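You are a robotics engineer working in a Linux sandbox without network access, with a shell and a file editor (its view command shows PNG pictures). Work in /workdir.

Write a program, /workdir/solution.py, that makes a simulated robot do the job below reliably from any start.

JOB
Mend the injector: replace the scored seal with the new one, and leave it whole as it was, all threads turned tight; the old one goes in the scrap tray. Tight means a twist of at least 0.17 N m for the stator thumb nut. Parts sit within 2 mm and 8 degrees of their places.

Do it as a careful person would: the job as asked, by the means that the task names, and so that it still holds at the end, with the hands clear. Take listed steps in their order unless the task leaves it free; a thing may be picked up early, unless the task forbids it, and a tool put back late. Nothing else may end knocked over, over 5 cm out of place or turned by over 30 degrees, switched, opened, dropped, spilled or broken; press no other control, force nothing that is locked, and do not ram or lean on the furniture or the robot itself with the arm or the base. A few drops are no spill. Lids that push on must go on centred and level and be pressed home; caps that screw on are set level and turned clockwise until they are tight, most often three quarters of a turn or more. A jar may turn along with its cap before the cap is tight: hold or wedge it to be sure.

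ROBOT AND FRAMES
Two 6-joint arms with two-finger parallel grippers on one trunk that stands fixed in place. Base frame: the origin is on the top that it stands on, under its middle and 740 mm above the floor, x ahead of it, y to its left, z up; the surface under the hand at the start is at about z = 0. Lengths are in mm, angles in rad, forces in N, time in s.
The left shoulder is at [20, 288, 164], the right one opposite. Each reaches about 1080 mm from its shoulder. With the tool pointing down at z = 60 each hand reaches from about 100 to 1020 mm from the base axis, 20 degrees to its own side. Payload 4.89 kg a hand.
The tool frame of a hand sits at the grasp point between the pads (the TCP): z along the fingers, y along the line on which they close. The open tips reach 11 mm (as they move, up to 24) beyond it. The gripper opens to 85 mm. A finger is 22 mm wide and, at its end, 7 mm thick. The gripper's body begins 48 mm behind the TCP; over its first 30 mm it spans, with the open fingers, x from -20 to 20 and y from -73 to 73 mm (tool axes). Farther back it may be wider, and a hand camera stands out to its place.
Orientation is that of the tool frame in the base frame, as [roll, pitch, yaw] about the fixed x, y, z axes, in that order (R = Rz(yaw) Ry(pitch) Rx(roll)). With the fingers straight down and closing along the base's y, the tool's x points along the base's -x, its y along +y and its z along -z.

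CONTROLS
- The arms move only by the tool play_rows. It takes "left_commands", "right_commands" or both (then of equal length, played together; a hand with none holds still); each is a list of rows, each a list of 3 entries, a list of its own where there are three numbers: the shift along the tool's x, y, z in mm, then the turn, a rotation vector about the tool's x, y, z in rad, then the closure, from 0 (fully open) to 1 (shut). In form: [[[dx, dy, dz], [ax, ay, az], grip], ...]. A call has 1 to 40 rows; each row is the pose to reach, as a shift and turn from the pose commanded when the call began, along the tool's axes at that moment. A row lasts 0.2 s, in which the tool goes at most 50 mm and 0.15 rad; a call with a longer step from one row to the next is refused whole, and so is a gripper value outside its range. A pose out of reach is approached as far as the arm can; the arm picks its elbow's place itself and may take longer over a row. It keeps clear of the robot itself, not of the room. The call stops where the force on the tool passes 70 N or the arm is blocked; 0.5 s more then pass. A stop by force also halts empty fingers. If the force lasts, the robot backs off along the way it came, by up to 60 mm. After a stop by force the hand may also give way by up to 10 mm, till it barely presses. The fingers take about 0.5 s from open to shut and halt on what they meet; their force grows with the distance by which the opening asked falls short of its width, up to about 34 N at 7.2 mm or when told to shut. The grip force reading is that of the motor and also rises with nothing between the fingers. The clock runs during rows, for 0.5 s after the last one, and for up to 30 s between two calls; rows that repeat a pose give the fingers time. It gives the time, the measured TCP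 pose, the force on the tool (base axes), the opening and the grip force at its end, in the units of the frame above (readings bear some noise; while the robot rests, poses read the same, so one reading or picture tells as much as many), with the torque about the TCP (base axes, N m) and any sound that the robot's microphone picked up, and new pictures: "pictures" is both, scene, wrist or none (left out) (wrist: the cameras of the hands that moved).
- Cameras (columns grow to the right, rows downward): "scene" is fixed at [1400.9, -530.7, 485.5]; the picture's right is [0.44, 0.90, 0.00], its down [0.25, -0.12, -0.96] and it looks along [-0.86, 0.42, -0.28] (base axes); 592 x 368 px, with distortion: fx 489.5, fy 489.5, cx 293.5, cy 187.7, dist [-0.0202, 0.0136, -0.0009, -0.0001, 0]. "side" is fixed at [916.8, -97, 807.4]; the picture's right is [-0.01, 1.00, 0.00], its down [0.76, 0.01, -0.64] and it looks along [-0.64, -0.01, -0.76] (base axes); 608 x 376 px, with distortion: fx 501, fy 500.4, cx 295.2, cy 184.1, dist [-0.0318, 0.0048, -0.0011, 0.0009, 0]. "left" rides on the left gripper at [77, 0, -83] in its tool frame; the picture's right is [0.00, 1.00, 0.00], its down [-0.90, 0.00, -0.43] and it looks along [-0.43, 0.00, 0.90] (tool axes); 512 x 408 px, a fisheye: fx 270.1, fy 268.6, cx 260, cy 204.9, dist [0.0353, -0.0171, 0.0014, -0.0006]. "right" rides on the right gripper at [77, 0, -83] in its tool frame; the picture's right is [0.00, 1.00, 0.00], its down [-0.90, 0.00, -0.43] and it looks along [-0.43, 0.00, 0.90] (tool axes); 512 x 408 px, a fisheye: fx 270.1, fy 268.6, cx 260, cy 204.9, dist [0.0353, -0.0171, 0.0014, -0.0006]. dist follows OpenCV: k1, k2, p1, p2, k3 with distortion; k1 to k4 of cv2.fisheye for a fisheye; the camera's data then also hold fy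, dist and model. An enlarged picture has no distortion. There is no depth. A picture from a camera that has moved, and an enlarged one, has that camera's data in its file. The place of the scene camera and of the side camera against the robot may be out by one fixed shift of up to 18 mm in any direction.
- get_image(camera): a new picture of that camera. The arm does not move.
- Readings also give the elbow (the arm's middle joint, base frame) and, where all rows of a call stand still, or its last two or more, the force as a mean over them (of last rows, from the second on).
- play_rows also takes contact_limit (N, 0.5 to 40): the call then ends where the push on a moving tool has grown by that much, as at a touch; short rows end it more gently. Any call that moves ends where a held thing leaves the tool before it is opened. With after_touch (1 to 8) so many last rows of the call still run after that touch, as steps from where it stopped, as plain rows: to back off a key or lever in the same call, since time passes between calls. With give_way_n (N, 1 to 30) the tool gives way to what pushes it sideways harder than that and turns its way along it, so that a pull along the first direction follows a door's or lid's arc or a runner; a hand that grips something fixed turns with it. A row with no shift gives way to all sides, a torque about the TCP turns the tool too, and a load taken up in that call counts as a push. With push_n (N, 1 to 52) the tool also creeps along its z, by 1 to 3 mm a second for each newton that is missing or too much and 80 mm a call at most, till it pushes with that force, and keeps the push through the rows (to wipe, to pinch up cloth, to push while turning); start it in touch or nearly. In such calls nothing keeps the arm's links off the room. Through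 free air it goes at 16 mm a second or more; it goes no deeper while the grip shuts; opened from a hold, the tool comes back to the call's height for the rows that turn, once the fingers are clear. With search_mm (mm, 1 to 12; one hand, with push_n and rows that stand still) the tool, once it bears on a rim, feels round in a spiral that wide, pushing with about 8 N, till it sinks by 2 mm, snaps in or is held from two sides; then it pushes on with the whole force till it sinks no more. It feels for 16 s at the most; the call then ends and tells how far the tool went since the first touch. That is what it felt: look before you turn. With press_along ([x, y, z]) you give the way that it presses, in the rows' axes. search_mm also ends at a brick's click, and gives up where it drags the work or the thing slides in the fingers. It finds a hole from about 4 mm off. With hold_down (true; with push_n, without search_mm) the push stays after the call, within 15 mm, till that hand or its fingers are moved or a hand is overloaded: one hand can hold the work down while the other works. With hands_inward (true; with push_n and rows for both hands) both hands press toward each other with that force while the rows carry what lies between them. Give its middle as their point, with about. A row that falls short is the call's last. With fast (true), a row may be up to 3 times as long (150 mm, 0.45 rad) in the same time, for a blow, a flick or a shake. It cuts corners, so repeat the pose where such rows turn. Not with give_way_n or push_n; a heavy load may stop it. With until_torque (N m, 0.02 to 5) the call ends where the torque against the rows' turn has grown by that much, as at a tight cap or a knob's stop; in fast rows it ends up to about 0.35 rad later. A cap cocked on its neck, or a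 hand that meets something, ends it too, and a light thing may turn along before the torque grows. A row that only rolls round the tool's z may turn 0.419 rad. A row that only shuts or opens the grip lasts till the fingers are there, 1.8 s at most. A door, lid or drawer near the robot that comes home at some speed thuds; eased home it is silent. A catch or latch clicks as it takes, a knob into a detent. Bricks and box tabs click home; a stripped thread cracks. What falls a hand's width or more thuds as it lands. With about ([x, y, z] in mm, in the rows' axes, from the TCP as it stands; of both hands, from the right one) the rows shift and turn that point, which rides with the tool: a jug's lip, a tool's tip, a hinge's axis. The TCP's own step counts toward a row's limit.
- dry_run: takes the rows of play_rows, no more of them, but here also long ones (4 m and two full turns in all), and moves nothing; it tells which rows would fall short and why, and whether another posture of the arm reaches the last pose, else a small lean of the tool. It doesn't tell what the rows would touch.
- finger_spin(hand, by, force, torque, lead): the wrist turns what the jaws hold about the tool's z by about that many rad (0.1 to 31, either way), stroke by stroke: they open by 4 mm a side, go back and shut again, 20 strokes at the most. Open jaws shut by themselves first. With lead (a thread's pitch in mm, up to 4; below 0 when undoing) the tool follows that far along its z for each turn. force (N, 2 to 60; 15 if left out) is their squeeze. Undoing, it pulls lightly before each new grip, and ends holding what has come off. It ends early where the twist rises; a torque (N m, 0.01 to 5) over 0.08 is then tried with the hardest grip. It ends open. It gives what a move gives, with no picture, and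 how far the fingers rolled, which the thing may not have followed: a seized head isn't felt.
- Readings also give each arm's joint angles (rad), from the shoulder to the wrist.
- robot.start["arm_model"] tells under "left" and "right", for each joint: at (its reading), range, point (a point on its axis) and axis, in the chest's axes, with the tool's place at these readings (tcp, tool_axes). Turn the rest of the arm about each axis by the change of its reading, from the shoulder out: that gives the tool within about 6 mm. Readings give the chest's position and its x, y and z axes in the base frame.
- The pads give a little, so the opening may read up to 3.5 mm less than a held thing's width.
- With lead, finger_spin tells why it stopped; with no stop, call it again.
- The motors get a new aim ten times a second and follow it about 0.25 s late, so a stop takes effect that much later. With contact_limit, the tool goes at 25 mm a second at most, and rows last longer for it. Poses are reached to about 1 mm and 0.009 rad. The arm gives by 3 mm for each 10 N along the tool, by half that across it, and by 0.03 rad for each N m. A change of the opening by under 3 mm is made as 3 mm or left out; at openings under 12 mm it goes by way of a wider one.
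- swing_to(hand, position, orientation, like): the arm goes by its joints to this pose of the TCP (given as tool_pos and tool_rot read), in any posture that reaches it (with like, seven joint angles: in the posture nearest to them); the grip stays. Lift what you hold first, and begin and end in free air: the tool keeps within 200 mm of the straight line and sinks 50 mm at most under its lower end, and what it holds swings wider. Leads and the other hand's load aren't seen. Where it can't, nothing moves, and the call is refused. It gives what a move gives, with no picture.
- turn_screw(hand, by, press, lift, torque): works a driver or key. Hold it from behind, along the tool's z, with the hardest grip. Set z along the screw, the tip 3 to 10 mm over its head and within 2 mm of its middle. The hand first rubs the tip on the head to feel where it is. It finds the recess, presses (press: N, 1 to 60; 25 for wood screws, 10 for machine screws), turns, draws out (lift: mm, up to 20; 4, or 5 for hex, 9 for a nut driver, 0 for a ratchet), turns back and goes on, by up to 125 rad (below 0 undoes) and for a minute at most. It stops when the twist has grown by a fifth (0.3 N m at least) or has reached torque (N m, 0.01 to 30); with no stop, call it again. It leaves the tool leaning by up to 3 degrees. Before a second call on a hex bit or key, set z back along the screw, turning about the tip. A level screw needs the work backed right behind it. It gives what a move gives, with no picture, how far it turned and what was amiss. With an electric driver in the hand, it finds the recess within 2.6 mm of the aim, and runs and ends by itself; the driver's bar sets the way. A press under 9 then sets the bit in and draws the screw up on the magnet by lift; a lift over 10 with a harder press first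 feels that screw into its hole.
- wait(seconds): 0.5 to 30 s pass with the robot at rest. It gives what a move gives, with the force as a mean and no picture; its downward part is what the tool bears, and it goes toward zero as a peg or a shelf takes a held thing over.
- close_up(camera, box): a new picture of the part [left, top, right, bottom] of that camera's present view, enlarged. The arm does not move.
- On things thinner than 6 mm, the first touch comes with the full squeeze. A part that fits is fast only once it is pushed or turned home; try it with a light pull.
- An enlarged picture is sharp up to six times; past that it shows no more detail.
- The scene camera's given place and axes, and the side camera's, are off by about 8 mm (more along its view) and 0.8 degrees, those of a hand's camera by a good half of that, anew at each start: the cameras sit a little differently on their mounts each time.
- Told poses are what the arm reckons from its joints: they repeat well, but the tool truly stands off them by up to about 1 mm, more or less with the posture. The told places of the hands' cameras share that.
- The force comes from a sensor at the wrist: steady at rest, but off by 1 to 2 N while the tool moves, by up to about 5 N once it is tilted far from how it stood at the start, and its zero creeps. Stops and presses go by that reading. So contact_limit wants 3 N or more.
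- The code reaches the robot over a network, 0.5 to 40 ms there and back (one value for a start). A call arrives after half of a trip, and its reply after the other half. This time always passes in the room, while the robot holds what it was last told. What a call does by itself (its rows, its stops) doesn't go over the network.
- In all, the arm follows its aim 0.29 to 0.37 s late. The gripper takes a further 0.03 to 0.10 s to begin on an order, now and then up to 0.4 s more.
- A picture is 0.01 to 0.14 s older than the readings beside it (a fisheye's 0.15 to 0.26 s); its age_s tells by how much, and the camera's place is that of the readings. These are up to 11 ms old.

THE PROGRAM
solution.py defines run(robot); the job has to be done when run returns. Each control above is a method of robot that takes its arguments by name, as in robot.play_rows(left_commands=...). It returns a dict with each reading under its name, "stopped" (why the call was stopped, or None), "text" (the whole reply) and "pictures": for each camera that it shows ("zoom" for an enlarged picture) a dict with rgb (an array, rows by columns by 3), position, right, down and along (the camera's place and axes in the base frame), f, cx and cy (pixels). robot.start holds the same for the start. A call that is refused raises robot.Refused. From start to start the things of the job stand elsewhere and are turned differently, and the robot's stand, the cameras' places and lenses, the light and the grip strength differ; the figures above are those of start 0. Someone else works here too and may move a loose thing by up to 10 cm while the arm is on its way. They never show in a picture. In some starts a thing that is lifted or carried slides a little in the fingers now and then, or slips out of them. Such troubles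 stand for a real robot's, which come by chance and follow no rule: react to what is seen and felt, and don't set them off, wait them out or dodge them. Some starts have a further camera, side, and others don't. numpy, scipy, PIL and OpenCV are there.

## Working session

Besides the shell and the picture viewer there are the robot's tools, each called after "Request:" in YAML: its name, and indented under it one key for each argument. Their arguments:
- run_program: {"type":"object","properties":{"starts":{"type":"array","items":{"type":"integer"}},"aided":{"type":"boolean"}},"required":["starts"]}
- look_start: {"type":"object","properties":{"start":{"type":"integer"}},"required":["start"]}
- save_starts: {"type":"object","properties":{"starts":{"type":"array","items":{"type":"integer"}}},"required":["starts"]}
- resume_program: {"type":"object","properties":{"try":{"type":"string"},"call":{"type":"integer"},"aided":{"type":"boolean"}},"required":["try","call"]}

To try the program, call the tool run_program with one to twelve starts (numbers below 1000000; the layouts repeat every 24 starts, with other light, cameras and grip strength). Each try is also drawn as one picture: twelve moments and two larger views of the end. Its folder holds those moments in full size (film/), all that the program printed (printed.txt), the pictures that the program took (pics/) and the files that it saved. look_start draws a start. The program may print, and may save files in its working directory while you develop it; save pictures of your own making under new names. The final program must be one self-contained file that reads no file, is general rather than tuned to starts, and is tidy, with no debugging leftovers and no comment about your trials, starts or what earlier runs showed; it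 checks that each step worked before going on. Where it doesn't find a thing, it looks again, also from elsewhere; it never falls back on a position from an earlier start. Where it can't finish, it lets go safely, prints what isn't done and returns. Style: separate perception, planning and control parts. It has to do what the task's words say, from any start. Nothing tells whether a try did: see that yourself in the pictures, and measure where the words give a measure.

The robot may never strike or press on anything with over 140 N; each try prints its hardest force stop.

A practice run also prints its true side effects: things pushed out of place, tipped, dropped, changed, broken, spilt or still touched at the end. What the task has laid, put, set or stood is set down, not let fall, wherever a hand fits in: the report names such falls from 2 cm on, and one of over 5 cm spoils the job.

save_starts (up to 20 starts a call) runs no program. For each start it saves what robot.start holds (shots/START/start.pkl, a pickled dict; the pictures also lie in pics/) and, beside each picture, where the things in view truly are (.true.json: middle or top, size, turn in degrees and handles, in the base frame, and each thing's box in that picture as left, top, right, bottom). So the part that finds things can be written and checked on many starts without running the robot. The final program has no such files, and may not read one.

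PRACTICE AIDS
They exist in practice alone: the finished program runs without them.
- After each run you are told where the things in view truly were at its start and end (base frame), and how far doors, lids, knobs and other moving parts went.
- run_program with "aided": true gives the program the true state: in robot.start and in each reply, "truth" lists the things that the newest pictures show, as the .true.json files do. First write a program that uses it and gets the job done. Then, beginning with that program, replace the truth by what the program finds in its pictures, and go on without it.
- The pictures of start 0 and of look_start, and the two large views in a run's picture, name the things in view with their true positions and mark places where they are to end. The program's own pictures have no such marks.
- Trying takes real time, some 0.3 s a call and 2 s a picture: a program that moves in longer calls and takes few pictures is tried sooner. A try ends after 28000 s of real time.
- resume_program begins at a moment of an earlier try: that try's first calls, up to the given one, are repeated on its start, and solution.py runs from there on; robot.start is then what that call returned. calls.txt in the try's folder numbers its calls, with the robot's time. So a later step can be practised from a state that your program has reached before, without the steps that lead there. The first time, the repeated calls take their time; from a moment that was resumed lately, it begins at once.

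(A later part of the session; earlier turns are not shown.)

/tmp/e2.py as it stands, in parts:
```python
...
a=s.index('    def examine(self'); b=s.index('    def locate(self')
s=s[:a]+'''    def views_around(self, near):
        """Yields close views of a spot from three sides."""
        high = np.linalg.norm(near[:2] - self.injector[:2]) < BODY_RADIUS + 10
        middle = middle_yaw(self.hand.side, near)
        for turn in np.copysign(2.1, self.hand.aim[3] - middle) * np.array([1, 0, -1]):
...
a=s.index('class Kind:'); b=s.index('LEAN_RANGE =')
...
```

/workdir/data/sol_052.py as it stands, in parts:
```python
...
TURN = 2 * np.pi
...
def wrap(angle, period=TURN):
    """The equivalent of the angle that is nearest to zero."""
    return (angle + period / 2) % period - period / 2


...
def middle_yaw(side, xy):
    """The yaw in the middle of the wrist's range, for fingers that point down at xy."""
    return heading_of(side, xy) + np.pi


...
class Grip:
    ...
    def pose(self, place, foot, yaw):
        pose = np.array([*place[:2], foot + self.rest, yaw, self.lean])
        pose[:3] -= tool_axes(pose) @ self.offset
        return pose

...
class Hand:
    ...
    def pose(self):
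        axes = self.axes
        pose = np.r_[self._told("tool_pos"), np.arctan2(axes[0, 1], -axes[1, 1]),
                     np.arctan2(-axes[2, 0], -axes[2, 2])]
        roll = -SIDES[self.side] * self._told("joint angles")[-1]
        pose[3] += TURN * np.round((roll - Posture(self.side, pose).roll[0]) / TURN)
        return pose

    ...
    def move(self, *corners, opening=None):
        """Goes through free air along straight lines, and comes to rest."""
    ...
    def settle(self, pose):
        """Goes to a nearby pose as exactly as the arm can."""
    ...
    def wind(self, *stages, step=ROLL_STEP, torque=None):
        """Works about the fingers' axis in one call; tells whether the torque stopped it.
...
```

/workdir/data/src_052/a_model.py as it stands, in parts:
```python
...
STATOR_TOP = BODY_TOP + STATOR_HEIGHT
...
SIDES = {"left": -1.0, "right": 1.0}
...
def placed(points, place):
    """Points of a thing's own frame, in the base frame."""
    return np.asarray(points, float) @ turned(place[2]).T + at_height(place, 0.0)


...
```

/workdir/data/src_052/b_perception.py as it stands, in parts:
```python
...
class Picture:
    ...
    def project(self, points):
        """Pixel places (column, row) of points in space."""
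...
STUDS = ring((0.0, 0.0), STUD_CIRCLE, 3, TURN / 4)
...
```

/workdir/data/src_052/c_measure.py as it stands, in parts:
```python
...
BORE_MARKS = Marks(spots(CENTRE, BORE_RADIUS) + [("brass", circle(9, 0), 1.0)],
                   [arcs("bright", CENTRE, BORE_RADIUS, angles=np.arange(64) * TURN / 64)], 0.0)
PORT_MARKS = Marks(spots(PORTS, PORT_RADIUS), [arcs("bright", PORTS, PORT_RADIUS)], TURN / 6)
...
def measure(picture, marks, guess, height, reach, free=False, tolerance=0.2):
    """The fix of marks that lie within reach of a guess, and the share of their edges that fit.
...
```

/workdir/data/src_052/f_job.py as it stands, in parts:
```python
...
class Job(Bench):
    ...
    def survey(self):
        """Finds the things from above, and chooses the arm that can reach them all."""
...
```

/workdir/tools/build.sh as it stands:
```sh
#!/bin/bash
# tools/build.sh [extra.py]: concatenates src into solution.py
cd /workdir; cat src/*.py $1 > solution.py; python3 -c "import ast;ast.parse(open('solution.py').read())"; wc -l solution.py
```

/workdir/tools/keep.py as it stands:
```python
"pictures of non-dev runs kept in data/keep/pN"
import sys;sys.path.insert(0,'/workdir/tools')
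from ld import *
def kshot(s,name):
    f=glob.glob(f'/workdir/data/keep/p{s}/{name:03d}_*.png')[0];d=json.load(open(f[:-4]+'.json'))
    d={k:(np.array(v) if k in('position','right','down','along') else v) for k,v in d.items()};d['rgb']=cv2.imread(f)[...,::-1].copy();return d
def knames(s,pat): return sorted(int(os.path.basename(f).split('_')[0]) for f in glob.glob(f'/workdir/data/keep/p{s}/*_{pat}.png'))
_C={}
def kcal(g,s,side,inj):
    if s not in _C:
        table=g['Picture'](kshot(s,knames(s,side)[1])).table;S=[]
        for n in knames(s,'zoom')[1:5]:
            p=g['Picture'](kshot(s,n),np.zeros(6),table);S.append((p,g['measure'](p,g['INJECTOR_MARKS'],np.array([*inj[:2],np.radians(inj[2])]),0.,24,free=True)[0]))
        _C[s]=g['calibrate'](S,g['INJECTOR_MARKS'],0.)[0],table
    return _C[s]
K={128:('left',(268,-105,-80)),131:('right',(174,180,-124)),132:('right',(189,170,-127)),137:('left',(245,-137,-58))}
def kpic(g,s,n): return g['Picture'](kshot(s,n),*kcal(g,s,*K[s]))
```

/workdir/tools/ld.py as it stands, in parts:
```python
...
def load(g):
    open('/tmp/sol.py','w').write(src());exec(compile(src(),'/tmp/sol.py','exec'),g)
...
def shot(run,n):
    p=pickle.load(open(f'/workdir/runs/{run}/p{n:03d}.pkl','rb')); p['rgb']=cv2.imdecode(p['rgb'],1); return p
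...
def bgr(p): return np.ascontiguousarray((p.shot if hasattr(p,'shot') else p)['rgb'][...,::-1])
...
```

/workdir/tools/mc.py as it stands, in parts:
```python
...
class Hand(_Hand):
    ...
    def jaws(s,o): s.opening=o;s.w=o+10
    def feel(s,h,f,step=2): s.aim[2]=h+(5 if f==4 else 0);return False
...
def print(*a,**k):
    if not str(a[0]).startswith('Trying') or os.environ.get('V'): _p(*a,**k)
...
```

Request:
run_program:
  starts: [150,151,152,153,154,155,156,157,158,159,160,161]

```text
start 150: the program ran to its end; ended at 819 s after 371 calls; force stops 0; side effects: none; picture: runs/053_start150/film.png
truly, at the start (base frame, mm): new seal middle [146.0, 50.0, 4.0], turned 63.0 degrees; valve stator middle [124.0, -80.0, 81.0], turned 134.0 degrees; stator thumb nut middle [102.0, -101.0, 99.0], turned 134.0 degrees; stator thumb nut middle [153.0, -89.0, 99.0], turned 134.0 degrees; stator thumb nut middle [117.0, -51.0, 99.0], turned 134.0 degrees; scrap top [284.0, -232.0, 4.0], turned 134.0 degrees; scrap tray middle [284.0, -232.0, 13.0], turned 134.0 degrees; injector body middle [124.0, -80.0, 49.0], turned 134.0 degrees
truly, at the end (base frame, mm): new seal middle [124.0, -80.0, 71.0], turned 14.0 degrees; valve stator middle [124.0, -80.0, 81.0], turned 133.0 degrees; stator thumb nut middle [102.0, -101.0, 99.0], turned -55.0 degrees; stator thumb nut middle [152.0, -89.0, 99.0], turned -64.0 degrees; stator thumb nut middle [117.0, -51.0, 99.0], turned -72.0 degrees; scored seal middle [285.0, -241.0, 8.0], turned -21.0 degrees; scrap top [284.0, -232.0, 4.0], turned 134.0 degrees; injector body middle [124.0, -80.0, 49.0], turned 134.0 degrees; leaflet middle [-126.0, -163.0, 133.0], turned 122.0 degrees; scrap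 tray middle [284.0, -232.0, 13.0], turned 134.0 degrees
The injector is mended, and the old seal is in the scrap tray.

start 151: the program ran to its end; ended at 856 s after 396 calls; force stops 0; side effects: none; picture: runs/053_start151/film.png
truly, at the start (base frame, mm): new seal middle [507.0, 19.0, 4.0], turned 104.0 degrees; valve stator middle [317.0, 94.0, 81.0], turned 34.0 degrees; stator thumb nut middle [300.0, 119.0, 99.0], turned 34.0 degrees; stator thumb nut middle [304.0, 67.0, 99.0], turned 34.0 degrees; stator thumb nut middle [347.0, 97.0, 99.0], turned 34.0 degrees; scrap top [141.0, -38.0, 4.0], turned 34.0 degrees; leaflet middle [279.0, 345.0, 133.0], turned 42.0 degrees; injector body middle [317.0, 94.0, 49.0], turned 34.0 degrees
truly, at the end (base frame, mm): new seal middle [317.0, 94.0, 71.0], turned 154.0 degrees; valve stator middle [317.0, 94.0, 81.0], turned 35.0 degrees; stator thumb nut middle [300.0, 119.0, 99.0], turned 170.0 degrees; stator thumb nut middle [304.0, 67.0, 99.0], turned 177.0 degrees; stator thumb nut middle [347.0, 96.0, 99.0], turned -165.0 degrees; scored seal middle [143.0, -37.0, 8.0], turned -9.0 degrees; scrap top [141.0, -38.0, 4.0], turned 34.0 degrees; injector body middle [317.0, 94.0, 49.0], turned 34.0 degrees; leaflet middle [279.0, 345.0, 133.0], turned 42.0 degrees; scrap tray middle [141.0, -38.0, 13.0], turned 34.0 degrees
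Trying again: the second nut has slid in the fingers.
The injector is mended, and the old seal is in the scrap tray.

start 152: the program ran to its end; ended at 805 s after 368 calls; force stops 0; side effects: none; picture: runs/053_start152/film.png
truly, at the start (base frame, mm): new seal middle [187.0, -298.0, 4.0], turned -11.0 degrees; valve stator middle [268.0, -105.0, 81.0], turned -80.0 degrees; stator thumb nut middle [298.0, -100.0, 99.0], turned -80.0 degrees; stator thumb nut middle [249.0, -82.0, 99.0], turned -80.0 degrees; stator thumb nut middle [258.0, -133.0, 99.0], turned -80.0 degrees; scrap top [222.0, 110.0, 4.0], turned -80.0 degrees; leaflet middle [576.0, -173.0, 133.0], turned -89.0 degrees; injector body middle [268.0, -105.0, 49.0], turned -80.0 degrees; lint free wipes box middle [727.0, -484.0, 35.0], turned -73.0 degrees; scrap tray middle [222.0, 110.0, 13.0], turned -80.0 degrees
truly, at the end (base frame, mm): new seal middle [268.0, -105.0, 71.0], turned 39.0 degrees; valve stator middle [268.0, -105.0, 81.0], turned -81.0 degrees; stator thumb nut middle [298.0, -100.0, 99.0], turned 73.0 degrees; stator thumb nut middle [249.0, -82.0, 99.0], turned 83.0 degrees; stator thumb nut middle [258.0, -133.0, 99.0], turned 74.0 degrees; scored seal middle [219.0, 105.0, 8.0], turned -125.0 degrees; scrap top [222.0, 110.0, 4.0], turned -80.0 degrees; injector body middle [268.0, -105.0, 49.0], turned -81.0 degrees; leaflet middle [576.0, -173.0, 133.0], turned -89.0 degrees; scrap tray middle [222.0, 110.0, 13.0], turned -80.0 degrees
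The injector is mended, and the old seal is in the scrap tray.

start 153: the program ran to its end; ended at 823 s after 370 calls; force stops 0; side effects: none; picture: runs/053_start153/film.png
truly, at the start (base frame, mm): new seal middle [54.0, -96.0, 4.0], turned -16.0 degrees; valve stator middle [198.0, 124.0, 81.0], turned -121.0 degrees; stator thumb nut middle [224.0, 109.0, 99.0], turned -121.0 degrees; stator thumb nut middle [199.0, 154.0, 99.0], turned -121.0 degrees; stator thumb nut middle [172.0, 110.0, 99.0], turned -121.0 degrees; scrap top [303.0, 318.0, 4.0], turned -121.0 degrees; leaflet middle [419.0, 103.0, 133.0], turned -116.0 degrees; injector body middle [198.0, 124.0, 49.0], turned -121.0 degrees; amber bottle middle [738.0, 267.0, 50.0], turned -130.0 degrees; scrap tray middle [303.0, 318.0, 13.0], turned -121.0 degrees
truly, at the end (base frame, mm): new seal middle [198.0, 124.0, 71.0], turned -1.0 degrees; valve stator middle [198.0, 124.0, 81.0], turned -121.0 degrees; stator thumb nut middle [224.0, 109.0, 99.0], turned 36.0 degrees; stator thumb nut middle [199.0, 154.0, 99.0], turned 43.0 degrees; stator thumb nut middle [172.0, 110.0, 99.0], turned 30.0 degrees; scored seal middle [306.0, 321.0, 8.0], turned -109.0 degrees; scrap top [303.0, 318.0, 4.0], turned -121.0 degrees; injector body middle [198.0, 124.0, 49.0], turned -121.0 degrees; leaflet middle [419.0, 103.0, 133.0], turned -116.0 degrees; scrap tray middle [303.0, 318.0, 13.0], turned -121.0 degrees
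The injector is mended, and the old seal is in the scrap tray.

start 154: the program ran to its end; ended at 842 s after 391 calls; force stops 0; side effects: none; picture: runs/053_start154/film.png
truly, at the start (base frame, mm): new seal middle [97.0, 236.0, 4.0], turned 91.0 degrees; valve stator middle [143.0, 52.0, 81.0], turned 90.0 degrees; stator thumb nut middle [113.0, 52.0, 99.0], turned 90.0 degrees; stator thumb nut middle [158.0, 26.0, 99.0], turned 90.0 degrees; stator thumb nut middle [158.0, 78.0, 99.0], turned 90.0 degrees; scrap top [153.0, -168.0, 4.0], turned 90.0 degrees; injector body middle [143.0, 52.0, 49.0], turned 90.0 degrees
truly, at the end (base frame, mm): new seal middle [143.0, 52.0, 71.0], turned 90.0 degrees; valve stator middle [142.0, 53.0, 81.0], turned 90.0 degrees; stator thumb nut middle [113.0, 52.0, 99.0], turned -130.0 degrees; stator thumb nut middle [158.0, 26.0, 99.0], turned -118.0 degrees; stator thumb nut middle [158.0, 78.0, 99.0], turned -103.0 degrees; scored seal middle [157.0, -165.0, 8.0], turned -81.0 degrees; scrap top [153.0, -168.0, 4.0], turned 90.0 degrees; injector body middle [143.0, 52.0, 49.0], turned 90.0 degrees; scrap tray middle [153.0, -168.0, 13.0], turned 90.0 degrees; leaflet middle [-193.0, 13.0, 133.0], turned 95.0 degrees
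The injector is mended, and the old seal is in the scrap tray.

start 155: the program ran to its end; ended at 830 s after 372 calls; force stops 0; side effects: none; picture: runs/053_start155/film.png
truly, at the start (base frame, mm): new seal middle [145.0, 48.0, 4.0], turned 121.0 degrees; valve stator middle [174.0, 180.0, 81.0], turned -124.0 degrees; stator thumb nut middle [199.0, 163.0, 99.0], turned -124.0 degrees; stator thumb nut middle [176.0, 209.0, 99.0], turned -124.0 degrees; stator thumb nut middle [147.0, 167.0, 99.0], turned -124.0 degrees; scrap top [290.0, 367.0, 4.0], turned -124.0 degrees; leaflet middle [443.0, 125.0, 133.0], turned -114.0 degrees; scrap tray middle [290.0, 367.0, 13.0], turned -124.0 degrees; amber bottle middle [722.0, 289.0, 50.0], turned -133.0 degrees
truly, at the end (base frame, mm): new seal middle [174.0, 179.0, 71.0], turned 116.0 degrees; valve stator middle [174.0, 180.0, 81.0], turned -125.0 degrees; stator thumb nut middle [199.0, 162.0, 99.0], turned 34.0 degrees; stator thumb nut middle [176.0, 209.0, 99.0], turned 10.0 degrees; stator thumb nut middle [147.0, 166.0, 99.0], turned 29.0 degrees; scored seal middle [295.0, 370.0, 8.0], turned -167.0 degrees; scrap top [290.0, 367.0, 4.0], turned -124.0 degrees; injector body middle [174.0, 179.0, 49.0], turned -124.0 degrees; leaflet middle [443.0, 125.0, 133.0], turned -114.0 degrees; scrap tray middle [290.0, 367.0, 13.0], turned -124.0 degrees
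The injector is mended, and the old seal is in the scrap tray.

start 156: the program ran to its end; ended at 1026 s after 455 calls; force stops 0; side effects: none; picture: runs/053_start156/film.png
truly, at the start (base frame, mm): new seal middle [52.0, 154.0, 4.0], turned 98.0 degrees; valve stator middle [189.0, 170.0, 81.0], turned -127.0 degrees; stator thumb nut middle [213.0, 152.0, 99.0], turned -127.0 degrees; stator thumb nut middle [193.0, 200.0, 99.0], turned -127.0 degrees; stator thumb nut middle [162.0, 158.0, 99.0], turned -127.0 degrees; scrap top [313.0, 352.0, 4.0], turned -127.0 degrees; scrap tray middle [313.0, 352.0, 13.0], turned -127.0 degrees
truly, at the end (base frame, mm): new seal middle [189.0, 170.0, 71.0], turned 113.0 degrees; valve stator middle [188.0, 171.0, 81.0], turned -127.0 degrees; stator thumb nut middle [212.0, 152.0, 99.0], turned 38.0 degrees; stator thumb nut middle [192.0, 200.0, 99.0], turned -174.0 degrees; stator thumb nut middle [161.0, 159.0, 99.0], turned 24.0 degrees; scored seal middle [314.0, 346.0, 8.0], turned 115.0 degrees; scrap top [313.0, 352.0, 4.0], turned -127.0 degrees; injector body middle [189.0, 170.0, 49.0], turned -127.0 degrees; leaflet middle [464.0, 78.0, 133.0], turned -125.0 degrees; scrap tray middle [313.0, 352.0, 13.0], turned -127.0 degrees
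Trying again: the second nut doesn't go down tight.
The injector is mended, and the old seal is in the scrap tray.

start 157: the program ran to its end; ended at 801 s after 374 calls; force stops 0; side effects: none; picture: runs/053_start157/film.png
truly, at the start (base frame, mm): new seal middle [75.0, 120.0, 4.0], turned -106.0 degrees; valve stator middle [156.0, 50.0, 81.0], turned 56.0 degrees; stator thumb nut middle [131.0, 67.0, 99.0], turned 56.0 degrees; stator thumb nut middle [154.0, 20.0, 99.0], turned 56.0 degrees; stator thumb nut middle [183.0, 63.0, 99.0], turned 56.0 degrees; scrap top [41.0, -138.0, 4.0], turned 56.0 degrees
truly, at the end (base frame, mm): new seal middle [155.0, 49.0, 71.0], turned -64.0 degrees; valve stator middle [155.0, 49.0, 81.0], turned 56.0 degrees; stator thumb nut middle [131.0, 66.0, 99.0], turned -161.0 degrees; stator thumb nut middle [153.0, 19.0, 99.0], turned -151.0 degrees; stator thumb nut middle [182.0, 63.0, 99.0], turned -144.0 degrees; scored seal middle [46.0, -138.0, 8.0], turned 14.0 degrees; scrap top [41.0, -138.0, 4.0], turned 56.0 degrees; injector body middle [155.0, 49.0, 49.0], turned 56.0 degrees; scrap tray middle [41.0, -138.0, 13.0], turned 56.0 degrees; leaflet middle [-143.0, 108.0, 133.0], turned 60.0 degrees
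The injector is mended, and the old seal is in the scrap tray.

start 158: the program ran to its end; ended at 916 s after 404 calls; force stops 0; side effects: none; picture: runs/053_start158/film.png
truly, at the start (base frame, mm): new seal middle [234.0, -304.0, 4.0], turned -135.0 degrees; valve stator middle [265.0, -145.0, 81.0], turned -91.0 degrees; stator thumb nut middle [295.0, -145.0, 99.0], turned -91.0 degrees; stator thumb nut middle [251.0, -118.0, 99.0], turned -91.0 degrees; stator thumb nut middle [250.0, -170.0, 99.0], turned -91.0 degrees; scrap top [259.0, 76.0, 4.0], turned -91.0 degrees; injector body middle [265.0, -145.0, 49.0], turned -91.0 degrees; lint free wipes box middle [646.0, -602.0, 35.0], turned -84.0 degrees; leaflet middle [548.0, -273.0, 133.0], turned -98.0 degrees; scrap tray middle [259.0, 76.0, 13.0], turned -91.0 degrees; amber bottle middle [631.0, -887.0, 88.0], turned -10.0 degrees; chemical jar middle [501.0, -894.0, 43.0], turned 6.0 degrees
truly, at the end (base frame, mm): new seal middle [265.0, -145.0, 71.0], turned -91.0 degrees; valve stator middle [265.0, -145.0, 81.0], turned -91.0 degrees; stator thumb nut middle [295.0, -145.0, 99.0], turned 73.0 degrees; stator thumb nut middle [251.0, -118.0, 99.0], turned 81.0 degrees; stator thumb nut middle [250.0, -170.0, 99.0], turned 70.0 degrees; scored seal middle [256.0, 72.0, 8.0], turned -142.0 degrees; scrap top [259.0, 76.0, 4.0], turned -91.0 degrees; injector body middle [265.0, -145.0, 49.0], turned -91.0 degrees; leaflet middle [548.0, -273.0, 133.0], turned -98.0 degrees; scrap tray middle [259.0, 76.0, 13.0], turned -91.0 degrees
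The injector is mended, and the old seal is in the scrap tray.

start 159: the program ran to its end; ended at 803 s after 368 calls; force stops 0; side effects: none; picture: runs/053_start159/film.png
truly, at the start (base frame, mm): new seal middle [171.0, 306.0, 4.0], turned -156.0 degrees; valve stator middle [138.0, 63.0, 81.0], turned 86.0 degrees; stator thumb nut middle [108.0, 65.0, 99.0], turned 86.0 degrees; stator thumb nut middle [151.0, 36.0, 99.0], turned 86.0 degrees; stator thumb nut middle [155.0, 88.0, 99.0], turned 86.0 degrees; scrap top [132.0, -157.0, 4.0], turned 86.0 degrees; injector body middle [138.0, 63.0, 49.0], turned 86.0 degrees; leaflet middle [575.0, 819.0, 133.0], turned 176.0 degrees
truly, at the end (base frame, mm): new seal middle [138.0, 63.0, 71.0], turned -155.0 degrees; valve stator middle [139.0, 63.0, 81.0], turned 85.0 degrees; stator thumb nut middle [108.0, 65.0, 99.0], turned -135.0 degrees; stator thumb nut middle [151.0, 36.0, 99.0], turned -104.0 degrees; stator thumb nut middle [155.0, 88.0, 99.0], turned -122.0 degrees; scored seal middle [135.0, -153.0, 8.0], turned 71.0 degrees; scrap top [132.0, -157.0, 4.0], turned 86.0 degrees; injector body middle [138.0, 63.0, 49.0], turned 85.0 degrees; scrap tray middle [132.0, -157.0, 13.0], turned 86.0 degrees; leaflet middle [-189.0, -34.0, 133.0], turned 81.0 degrees
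The injector is mended, and the old seal is in the scrap tray.

start 160: the program ran to its end; ended at 889 s after 424 calls; force stops 0; side effects: none; picture: runs/053_start160/film.png
truly, at the start (base frame, mm): new seal middle [97.0, 190.0, 4.0], turned -131.0 degrees; valve stator middle [136.0, 45.0, 81.0], turned 89.0 degrees; stator thumb nut middle [106.0, 45.0, 99.0], turned 89.0 degrees; stator thumb nut middle [151.0, 19.0, 99.0], turned 89.0 degrees; stator thumb nut middle [152.0, 71.0, 99.0], turned 89.0 degrees; scrap top [144.0, -175.0, 4.0], turned 89.0 degrees
truly, at the end (base frame, mm): new seal middle [137.0, 45.0, 71.0], turned -151.0 degrees; valve stator middle [137.0, 45.0, 81.0], turned 88.0 degrees; stator thumb nut middle [107.0, 45.0, 99.0], turned 125.0 degrees; stator thumb nut middle [151.0, 18.0, 99.0], turned -116.0 degrees; stator thumb nut middle [152.0, 70.0, 99.0], turned -112.0 degrees; scored seal middle [147.0, -174.0, 8.0], turned 48.0 degrees; scrap top [144.0, -175.0, 4.0], turned 89.0 degrees; injector body middle [137.0, 45.0, 49.0], turned 89.0 degrees; leaflet middle [-160.0, 141.0, 133.0], turned 88.0 degrees; scrap tray middle [144.0, -175.0, 13.0], turned 89.0 degrees
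Trying again: the first nut isn't between the fingers.
The injector is mended, and the old seal is in the scrap tray.

start 161: the program ran to its end; ended at 810 s after 367 calls; force stops 0; side effects: none; picture: runs/053_start161/film.png
truly, at the start (base frame, mm): new seal middle [359.0, -243.0, 4.0], turned 135.0 degrees; valve stator middle [245.0, -137.0, 81.0], turned -58.0 degrees; stator thumb nut middle [271.0, -121.0, 99.0], turned -58.0 degrees; stator thumb nut middle [219.0, -123.0, 99.0], turned -58.0 degrees; stator thumb nut middle [246.0, -167.0, 99.0], turned -58.0 degrees; scrap top [119.0, 44.0, 4.0], turned -58.0 degrees; leaflet middle [551.0, -17.0, 133.0], turned -68.0 degrees
truly, at the end (base frame, mm): new seal middle [245.0, -137.0, 71.0], turned 62.0 degrees; valve stator middle [245.0, -138.0, 81.0], turned -57.0 degrees; stator thumb nut middle [270.0, -121.0, 99.0], turned 104.0 degrees; stator thumb nut middle [218.0, -123.0, 99.0], turned 94.0 degrees; stator thumb nut middle [246.0, -167.0, 99.0], turned 99.0 degrees; scored seal middle [126.0, 45.0, 8.0], turned -46.0 degrees; scrap top [119.0, 44.0, 4.0], turned -58.0 degrees; injector body middle [245.0, -137.0, 49.0], turned -58.0 degrees; scrap tray middle [119.0, 44.0, 13.0], turned -58.0 degrees; leaflet middle [551.0, -17.0, 133.0], turned -68.0 degrees
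The injector is mended, and the old seal is in the scrap tray.
```

```bash
cd /workdir; cat /tmp/mc_a.txt /tmp/mc_b.txt | cut -c1-400; cat probe.py; for s in 156 158 161; do echo $s; python3 - $s <<'E'
import sys
L=[l.split() for l in open(f'/workdir/runs/053_start{sys.argv[1]}/calls.txt') if l[0].isdigit()]
t=0;o=[]
for l in L:
    d=float(l[1])-t;t=float(l[1])
    if t>470: o.append({'dry_run':'','close_up':f'\n[{l[0]} zoom]','get_image':'[img]'}.get(l[3],'%.1f'%d))
print(' '.join(x for x in o if x))
E
done; ls runs/053_start156/pics | grep png | tr '\n' ' '
```

```text
[(('drop', 'help'), 0), (('drop', 'looks'), 98), (('drop', 'ok'), 36), (('flip', 'help'), 0), (('flip', 'looks'), 108), (('flip', 'ok'), 36), (('nut', 'help'), 0), (('nut', 'looks'), 52), (('nut', 'ok'), 36), (('seal', 'help'), 0), (('seal', 'looks'), 36), (('seal', 'ok'), 36), (('stator', 'help'), 0), (('stator', 'looks'), 36), (('stator', 'ok'), 36)]

def run(robot):
    np.set_printoptions(precision=2, suppress=True)
    robot.start["pictures"] = {s: robot.get_image(camera=s)["pictures"][s] for s in SIDES}
    hands = [Hand(robot, s) for s in SIDES]
    hand = min(hands, key=lambda h: h.pose[2]); hand.jaws(34.0)
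    def nuts():
        t = robot.get_image(camera=hand.side)["truth"]
        t = t if isinstance(t, list) else t.get("things", t)
        return [x for x in t if 'nut' in x['name']]
    N = nuts()
    key = 'yaw'
    for n in N:
        xy = np.array(n['centre'][:2])
        def angle():
            c = [m[key] for m in nuts() if np.linalg.norm(np.array(m['centre'][:2]) - xy) < 8]
            return c[0] if c else None
        mid = middle_yaw(hand.side, xy); yaw = mid + wrap(np.radians(n[key]) + OFF - mid, TURN / 12)
        hand.move(np.r_[xy, 190, yaw, 0]); hand.settle(np.r_[xy, 142, yaw, 0]); hand.feel(126.5, 8.0)
        hand.jaws(14.0); hand.wind(("roll", yaw + 0.7), step=0.05); a = angle(); print('nut', xy, 'job', n[key], 'loosened', a)
        for thr in (0.06, 0.1, 0.15, 0.2, 0.25, 0.3, 0.35, 0.4, 0.45, 0.5):
            y = yaw + np.radians(a - n[key]); hand.wind(("jaws", 34.0), ("roll", y))
            t0 = hand.twist; hand.jaws(14.0); t1 = hand.twist; hand.jaws(14.0); t2 = hand.twist; w = hand.width
            trip = hand.wind(("roll", y - (0.6 if thr < 0.07 else 0.3)), step=0.018 if thr < 0.07 else 0.01, torque=thr); a = angle()
            print('  thr', thr, 'zero %.2f grip %.2f %.2f end %.2f' % (t0, t1, t2, hand.twist), 'trip' if trip else 'NONE', 'hand %.1f' % np.degrees(hand.aim[3] - y), 'nut', a - n[key])
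            if not trip and thr > 0.1: break
        hand.jaws(34.0)
        hand.move(np.r_[xy, 190, yaw, 0])
OFF = np.radians(15)
156
1.2 1.2 
[224 zoom] 2.4 
[227 zoom] 1.4 1.8 1.2 1.3 1.8 1.0 1.8 1.8 
[238 zoom] 1.2 1.2 
[242 zoom] 1.2 1.3 1.2 3.7 1.4 3.6 3.6 5.0 4.8 5.1 4.4 5.0 3.6 5.0 4.4 5.1 3.6 5.2 6.1 1.4 6.6 1.6 8.4 1.5 2.9 1.4 1.6 1.0 1.4 1.3 1.2 
[275 zoom] 2.2 
[278 zoom] 1.4 1.8 1.2 1.3 1.8 1.0 1.8 1.8 
[289 zoom] 1.6 1.3 
[293 zoom] 1.3 1.2 1.2 3.7 1.1 4.1 5.3 5.0 4.8 5.2 4.4 5.5 5.2 5.0 4.0 5.5 3.6 5.4 5.0 1.4 8.6 1.5 2.4 1.4 1.5 1.0 1.4 1.2 1.2 
[324 zoom] 1.3 1.6 1.7 
[329 zoom] 1.6 1.4 1.5 1.0 6.2 6.5 8.0 8.0 8.0 8.0 8.0 1.1 1.0 1.3 8.0 0.8 1.8 1.3 2.0 
[351 zoom] 1.7 4.1 1.0 1.9 1.2 0.8 1.5 
[360 zoom] 1.5 1.8 1.8 1.0 1.9 2.2 
[369 zoom] 1.3 1.2 
[373 zoom] 1.3 1.2 3.8 1.1 2.1 5.2 5.1 4.0 5.2 4.8 5.6 5.3 5.4 4.8 5.5 4.8 5.5 5.6 1.4 5.7 1.4 1.5 1.4 1.6 1.0 1.4 1.3 1.2 
[403 zoom] 2.2 
[406 zoom] 1.4 1.8 1.2 1.9 1.0 1.8 1.6 
[416 zoom] 1.4 1.3 
[420 zoom] 1.3 1.2 1.2 3.8 1.1 3.8 4.0 5.5 4.8 5.0 5.7 5.4 4.4 5.0 4.4 5.4 4.8 5.0 5.6 1.5 6.3 1.4 1.7 1.4 1.4 1.0 1.4 1.3 1.2 
[451 zoom] 1.3 1.6 1.9
158
1.4 1.8 1.8 1.0 1.8 1.8 
[238 zoom] 1.2 1.2 
[242 zoom] 1.2 1.2 4.1 1.0 2.8 4.8 5.0 4.7 5.0 5.6 4.9 4.8 4.9 1.4 1.4 6.6 1.4 6.6 1.3 6.6 1.8 6.6 1.8 6.6 1.4 7.0 1.4 6.6 1.3 6.6 4.8 4.8 1.4 6.6 1.4 6.6 1.4 6.5 2.0 6.6 1.4 6.6 1.4 6.6 2.0 6.5 1.4 6.6 4.7 2.8 1.4 7.5 1.4 1.4 1.4 1.4 1.0 1.3 1.1 1.2 
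[304 zoom] 2.0 
[307 zoom] 1.4 1.8 1.1 1.2 1.8 1.0 1.8 1.8 
[318 zoom] 1.4 1.2 
[322 zoom] 1.2 1.2 1.2 4.1 1.0 2.7 3.6 4.9 4.0 4.9 5.6 4.9 4.4 4.9 4.0 4.9 3.6 4.9 4.9 1.4 6.1 1.3 1.5 1.4 1.4 1.0 1.4 1.2 1.2 
[353 zoom] 2.1 
[356 zoom] 1.4 1.8 1.8 1.0 1.8 2.0 
[365 zoom] 1.2 1.2 
[369 zoom] 1.2 1.2 1.2 4.1 1.0 3.7 4.4 4.9 4.4 5.0 4.8 4.9 3.6 4.9 4.4 5.0 5.5 5.0 5.4 1.4 5.9 1.4 1.5 1.4 1.4 1.0 1.4 1.2 1.2 
[400 zoom] 1.2 1.6 1.8
161
2.3 
[225 zoom] 1.5 1.8 1.3 1.9 1.1 1.8 1.9 
[235 zoom] 1.5 1.3 
[239 zoom] 1.3 3.7 1.1 3.0 6.1 5.1 5.3 5.0 5.3 5.1 3.6 5.1 4.1 5.1 4.8 5.1 5.8 1.5 6.8 1.5 1.6 1.5 1.4 1.1 1.5 1.2 1.3 
[268 zoom] 2.3 
[271 zoom] 1.5 1.9 1.2 1.9 1.1 1.9 1.8 
[281 zoom] 1.7 1.3 
[285 zoom] 1.3 3.8 1.1 4.0 4.5 5.1 3.6 5.1 3.7 5.5 3.6 5.5 5.3 5.1 5.3 5.0 5.7 1.5 6.0 1.4 1.6 1.4 1.5 1.1 1.4 1.3 1.3 
[314 zoom] 2.3 
[317 zoom] 1.5 1.8 1.3 1.3 1.8 1.1 1.9 2.1 
[328 zoom] 1.5 1.2 
[332 zoom] 1.4 1.2 1.3 3.9 1.1 4.1 4.9 5.8 4.5 5.5 4.5 5.5 4.8 5.5 4.1 5.5 4.9 5.5 6.6 1.5 6.3 1.5 1.5 1.4 1.5 1.1 1.4 1.3 1.3 
[363 zoom] 1.3 1.9 1.9
000_left.png 000_right.png 000_scene.png 000_side.png 006_left.png 007_right.png 013_zoom.png 018_zoom.png 022_zoom.png 027_zoom.png 030_zoom.png 034_zoom.png 068_zoom.png 076_zoom.png 107_zoom.png 115_zoom.png 143_zoom.png 150_zoom.png 161_zoom.png 169_zoom.png 180_left.png 183_zoom.png 192_left.png 196_zoom.png 205_zoom.png 209_zoom.png 236_zoom.png 239_zoom.png 249_zoom.png 253_zoom.png 262_zoom.png 265_zoom.png 277_zoom.png 281_zoom.png 318_zoom.png 321_zoom.png 332_zoom.png 336_zoom.png 370_zoom.png 375_zoom.png 399_zoom.png 408_zoom.png 417_zoom.png 421_zoom.png 453_zoom.png 456_zoom.png 467_zoom.png 471_zoom.png 504_zoom.png 
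```

```bash
cd /workdir && mkdir -p data/keep/p156 && cp runs/053_start156/pics/* data/keep/p156/ && cat > /tmp/t.py <<'E'
import sys;sys.path.insert(0,'/workdir/tools')
from keep import *;load(globals())
K[156]=K[132];g=globals();ims=[]
for inj,n,i in((277,318,0),(332,370,1),(417,453,1),(467,504,2)):
    fx,f=measure(kpic(g,156,inj),PORT_MARKS,np.array([189,170,np.radians(-127)]),STATOR_TOP,12)
    p=kpic(g,156,n);ims.append(cv2.resize(bgr(p),(320,320)));best=None
    for st in STUDS:
        place=np.r_[placed([*st,0],fx[:3])[:2],fx[2]]
        if np.linalg.norm(p.project([*place[:2],114])-256)<80:
            fix,fit=measure(p,BORE_MARKS,place,114,8);seen,due=np.linalg.norm([fix[:2],place[:2]]-p.position[:2],axis=1)
            print(n,fx[:3],f,place,fix[:2],fit,'seen-due %.2f'%(seen-due),p.position)
cv2.imwrite('/tmp/a.png',np.hstack(ims))
E
python3 /tmp/t.py; ps aux | grep mc.py | head -3
```

```text
318 [187.76 170.63  -2.22] 1.0 [211.67 152.5   -2.22] [212.12 151.53] 1.0 seen-due 0.89 [224.13 233.64 248.56]
370 [188.26 171.22  -2.22] 1.0 [192.08 200.97  -2.22] [192.06 199.12] 1.0 seen-due 1.81 [175.51 281.13 248.57]
453 [187.92 170.63  -2.22] 1.0 [191.72 200.39  -2.22] [191.95 199.48] 1.0 seen-due 0.94 [163.98 277.04 248.58]
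504 [187.98 171.09  -2.22] 1.0 [160.34 159.44  -2.22] [160.21 158.46] 1.0 seen-due 0.96 [150.24 240.31 248.15]
agent    14374  0.0  0.0   4320  2624 ?        S    12:42   0:00 grep mc.py
```

View /tmp/a.png

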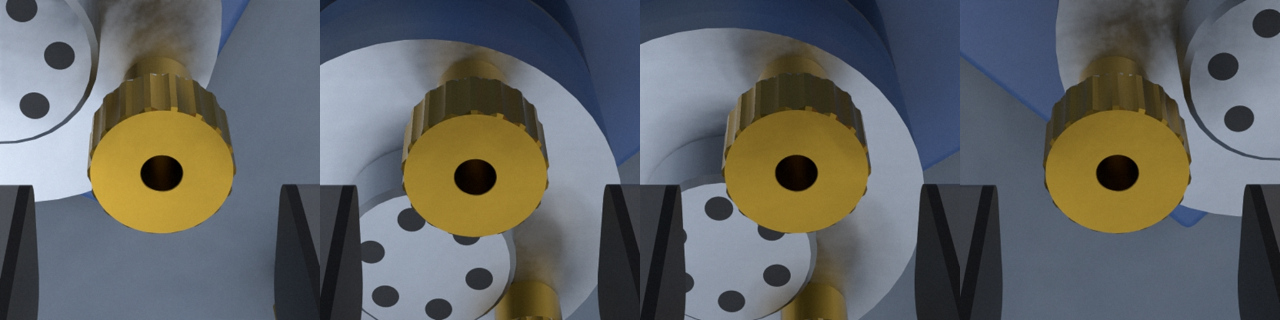

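```bash
cd /workdir && cat /tmp/mc_b.txt; cat > /tmp/t.py <<'E'
import sys;sys.path.insert(0,'/workdir/tools')
from keep import *;load(globals());g=globals();out=[]
for d in sorted(glob.glob('/workdir/runs/05[23]_start*')+glob.glob('/workdir/runs/041_start*')):
    s=int(d.split('start')[1]);k=f'/workdir/data/keep/p{s}'
    if not os.path.exists(d+'/pics'): continue
    made=not os.path.exists(k)
    if made: os.symlink(d+'/pics',k)
    t=survey(24+s%24)[1]['valve stator'];inj=(*t['centre'][:2],t['yaw'])
    side=max(SIDES,key=lambda h:len(knames(s,h)));K[s]=(side,inj);fx=None;row=[]
    for n in knames(s,'zoom')[-16:]:
        p=kpic(g,s,n);z=p.shot['position'][2]
        if abs(z-263)<3:
            f,fit=measure(p,PORT_MARKS,np.array([*inj[:2],np.radians(inj[2])]),STATOR_TOP,12)
            if fit>.7: fx=f
        elif abs(z-238)<2 and fx is not None:
            for st in STUDS:
                place=np.r_[placed([*st,0],fx[:3])[:2],fx[2]]
                if np.linalg.norm(p.project([*place[:2],114])-256)<60:
                    fix,fit=measure(p,BORE_MARKS,place,114,8);seen,due=np.linalg.norm([fix[:2],place[:2]]-p.position[:2],axis=1);row.append(seen-due)
    print(s,np.array(row),end='; ');out+=row
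    if made: os.unlink(k)
print('\n',len(out),np.mean(out),np.std(out),np.sort(out)[-6:])
E
python3 /tmp/t.py
```

```text
[(('drop', 'help'), 0), (('drop', 'looks'), 98), (('drop', 'ok'), 36), (('flip', 'help'), 0), (('flip', 'looks'), 108), (('flip', 'ok'), 36), (('nut', 'help'), 0), (('nut', 'looks'), 52), (('nut', 'ok'), 36), (('seal', 'help'), 0), (('seal', 'looks'), 36), (('seal', 'ok'), 36), (('stator', 'help'), 0), (('stator', 'looks'), 36), (('stator', 'ok'), 36)]
114 [ 0.19 -0.2   0.21]; 115 [-0.19]; 116 [-0.84 -0.79 -0.68]; 117 [0.33 0.19 0.86]; 118 [-0.69 -0.6  -0.66]; 119 [-0.72 -0.49 -0.05]; 120 [-0.14 -0.7  -0.31]; 121 [-0.65 -1.01  0.26]; 122 [ 0.31 -0.22  0.85]; 123 [-0.28 -0.27  0.14]; 124 [-0.78 -0.32 -0.44]; 125 [-0.1   0.04 -0.46]; 138 [0.6  0.29 0.1 ]; 139 [0.76 0.41 0.73]; 140 [ 0.15 -0.55  0.67]; 141 [-0.44 -0.41  0.15]; 142 [ 0.14 -0.02  0.08]; 143 [-0.4  -0.19 -0.72]; 144 [-0.65 -0.4  -0.36]; 145 [-0.71 -0.67 -0.24]; 146 [0.97 0.92]; 147 [-0.45  0.19  0.42]; 148 [-0.4  -0.36 -0.56]; 149 [-0.23 -0.24 -0.39]; 150 [1.08 0.58 0.54]; 151 [-1.47 -0.65 -0.39]; 152 [-0.46 -0.26 -0.27]; 153 [-0.26  0.13  0.42]; 154 [-0.2   0.42  0.01]; 155 [-0.1  -0.28 -0.23]; 156 [1.81 0.93 0.95]; 157 [0.1  0.31 0.69]; 158 [-0.09 -0.56 -0.08]; 159 [-0.68 -0.37 -0.24]; 160 [-0.73 -0.03 -0.09]; 161 [ 0.38 -0.4  -0.34]; 
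 105 -0.0932271816457743 0.5322275395174559 [0.92 0.93 0.95 0.97 1.08 1.81]
```

```bash
cd /workdir; cat > probe8.py <<'E'

def run(robot):
    robot.start["pictures"] = {s: robot.get_image(camera=s)["pictures"][s] for s in SIDES}
    hand = min([Hand(robot, s) for s in SIDES], key=lambda h: h.pose[2]); hand.jaws(34.0)
    def nuts():
        t = robot.get_image(camera=hand.side)["truth"]
        return [x for x in (t if isinstance(t, list) else t["things"]) if 'nut' in x['name']]
    for n in nuts():
        xy = np.array(n['centre'][:2])
        angle = lambda: [m['yaw'] - n['yaw'] for m in nuts() if np.linalg.norm(np.array(m['centre'][:2]) - xy) < 8]
        mid = middle_yaw(hand.side, xy); yaw = mid + wrap(np.radians(n['yaw'] + 15) - mid, TURN / 12)
        hand.move(np.r_[xy, 190, yaw, 0]); hand.settle(np.r_[xy, 142, yaw, 0]); hand.feel(126.5, 8.0)
        for thr in (0.17, 0.22, 0.27):
            hand.wind(("jaws", 34.0), ("roll", yaw))
            trip = hand.wind(("jaws", 14.0), ("roll", yaw - 0.3), step=0.01, torque=thr)
            print('nut', xy, 'torque', thr, 'reached' if trip else 'NOT reached', 'nut turned by', angle())
        hand.jaws(34.0); hand.move(np.r_[xy, 190, yaw, 0])
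E
tools/build.sh probe8.py; free -m | head -2; export OMP_NUM_THREADS=1; (for r in "24,36,2" "36,48,2"; do /usr/bin/env python3 tools/mc.py "range($r)" seal,drop,nut,flip,stator,sflip 3 > /tmp/mc_$r.txt 2>&1 & done; wait); cat /tmp/mc_24,36,2.txt /tmp/mc_36,48,2.txt
```

```text
2134 solution.py
               total        used        free      shared  buff/cache   available
Mem:            3984         384        3029          13         819        3600
[(('drop', 'help'), 0), (('drop', 'looks'), 46), (('drop', 'ok'), 18), (('flip', 'help'), 0), (('flip', 'looks'), 54), (('flip', 'ok'), 18), (('nut', 'help'), 0), (('nut', 'looks'), 26), (('nut', 'ok'), 18), (('seal', 'help'), 0), (('seal', 'looks'), 18), (('seal', 'ok'), 18), (('sflip', 'help'), 0), (('sflip', 'looks'), 36), (('sflip', 'ok'), 18), (('stator', 'help'), 0), (('stator', 'looks'), 18), (('stator', 'ok'), 18)]
```

Request:
resume_program:
  try: "053_start156"
  call: 455
  aided: true

```text
start 156: the program ran to its end; ended at 1082 s after 47 calls; force stops 0; side effects: none; picture: runs/054_start156/film.png
truly, at the start (base frame, mm): new seal middle [52.0, 154.0, 4.0], turned 98.0 degrees; valve stator middle [189.0, 170.0, 81.0], turned -127.0 degrees; stator thumb nut middle [213.0, 152.0, 99.0], turned -127.0 degrees; stator thumb nut middle [193.0, 200.0, 99.0], turned -127.0 degrees; stator thumb nut middle [162.0, 158.0, 99.0], turned -127.0 degrees; scrap top [313.0, 352.0, 4.0], turned -127.0 degrees; scrap tray middle [313.0, 352.0, 13.0], turned -127.0 degrees
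truly, at the end (base frame, mm): new seal middle [188.0, 171.0, 71.0], turned 113.0 degrees; valve stator middle [188.0, 171.0, 81.0], turned -127.0 degrees; stator thumb nut middle [212.0, 152.0, 99.0], turned 37.0 degrees; stator thumb nut middle [192.0, 200.0, 99.0], turned -174.0 degrees; stator thumb nut middle [161.0, 159.0, 99.0], turned 23.0 degrees; scored seal middle [314.0, 346.0, 8.0], turned 115.0 degrees; scrap top [313.0, 352.0, 4.0], turned -127.0 degrees; injector body middle [188.0, 171.0, 49.0], turned -127.0 degrees; scrap tray middle [313.0, 352.0, 13.0], turned -127.0 degrees; leaflet middle [464.0, 78.0, 133.0], turned -125.0 degrees
nut [212. 152.] torque 0.17 reached nut turned by [0.0]
nut [212. 152.] torque 0.22 reached nut turned by [0.0]
nut [212. 152.] torque 0.27 reached nut turned by [-1.0]
nut [192. 200.] torque 0.17 reached nut turned by [0.0]
nut [192. 200.] torque 0.22 reached nut turned by [0.0]
nut [192. 200.] torque 0.27 reached nut turned by [0.0]
nut [161. 159.] torque 0.17 reached nut turned by [0.0]
nut [161. 159.] torque 0.22 reached nut turned by [0.0]
nut [161. 159.] torque 0.27 reached nut turned by [-1.0]
```

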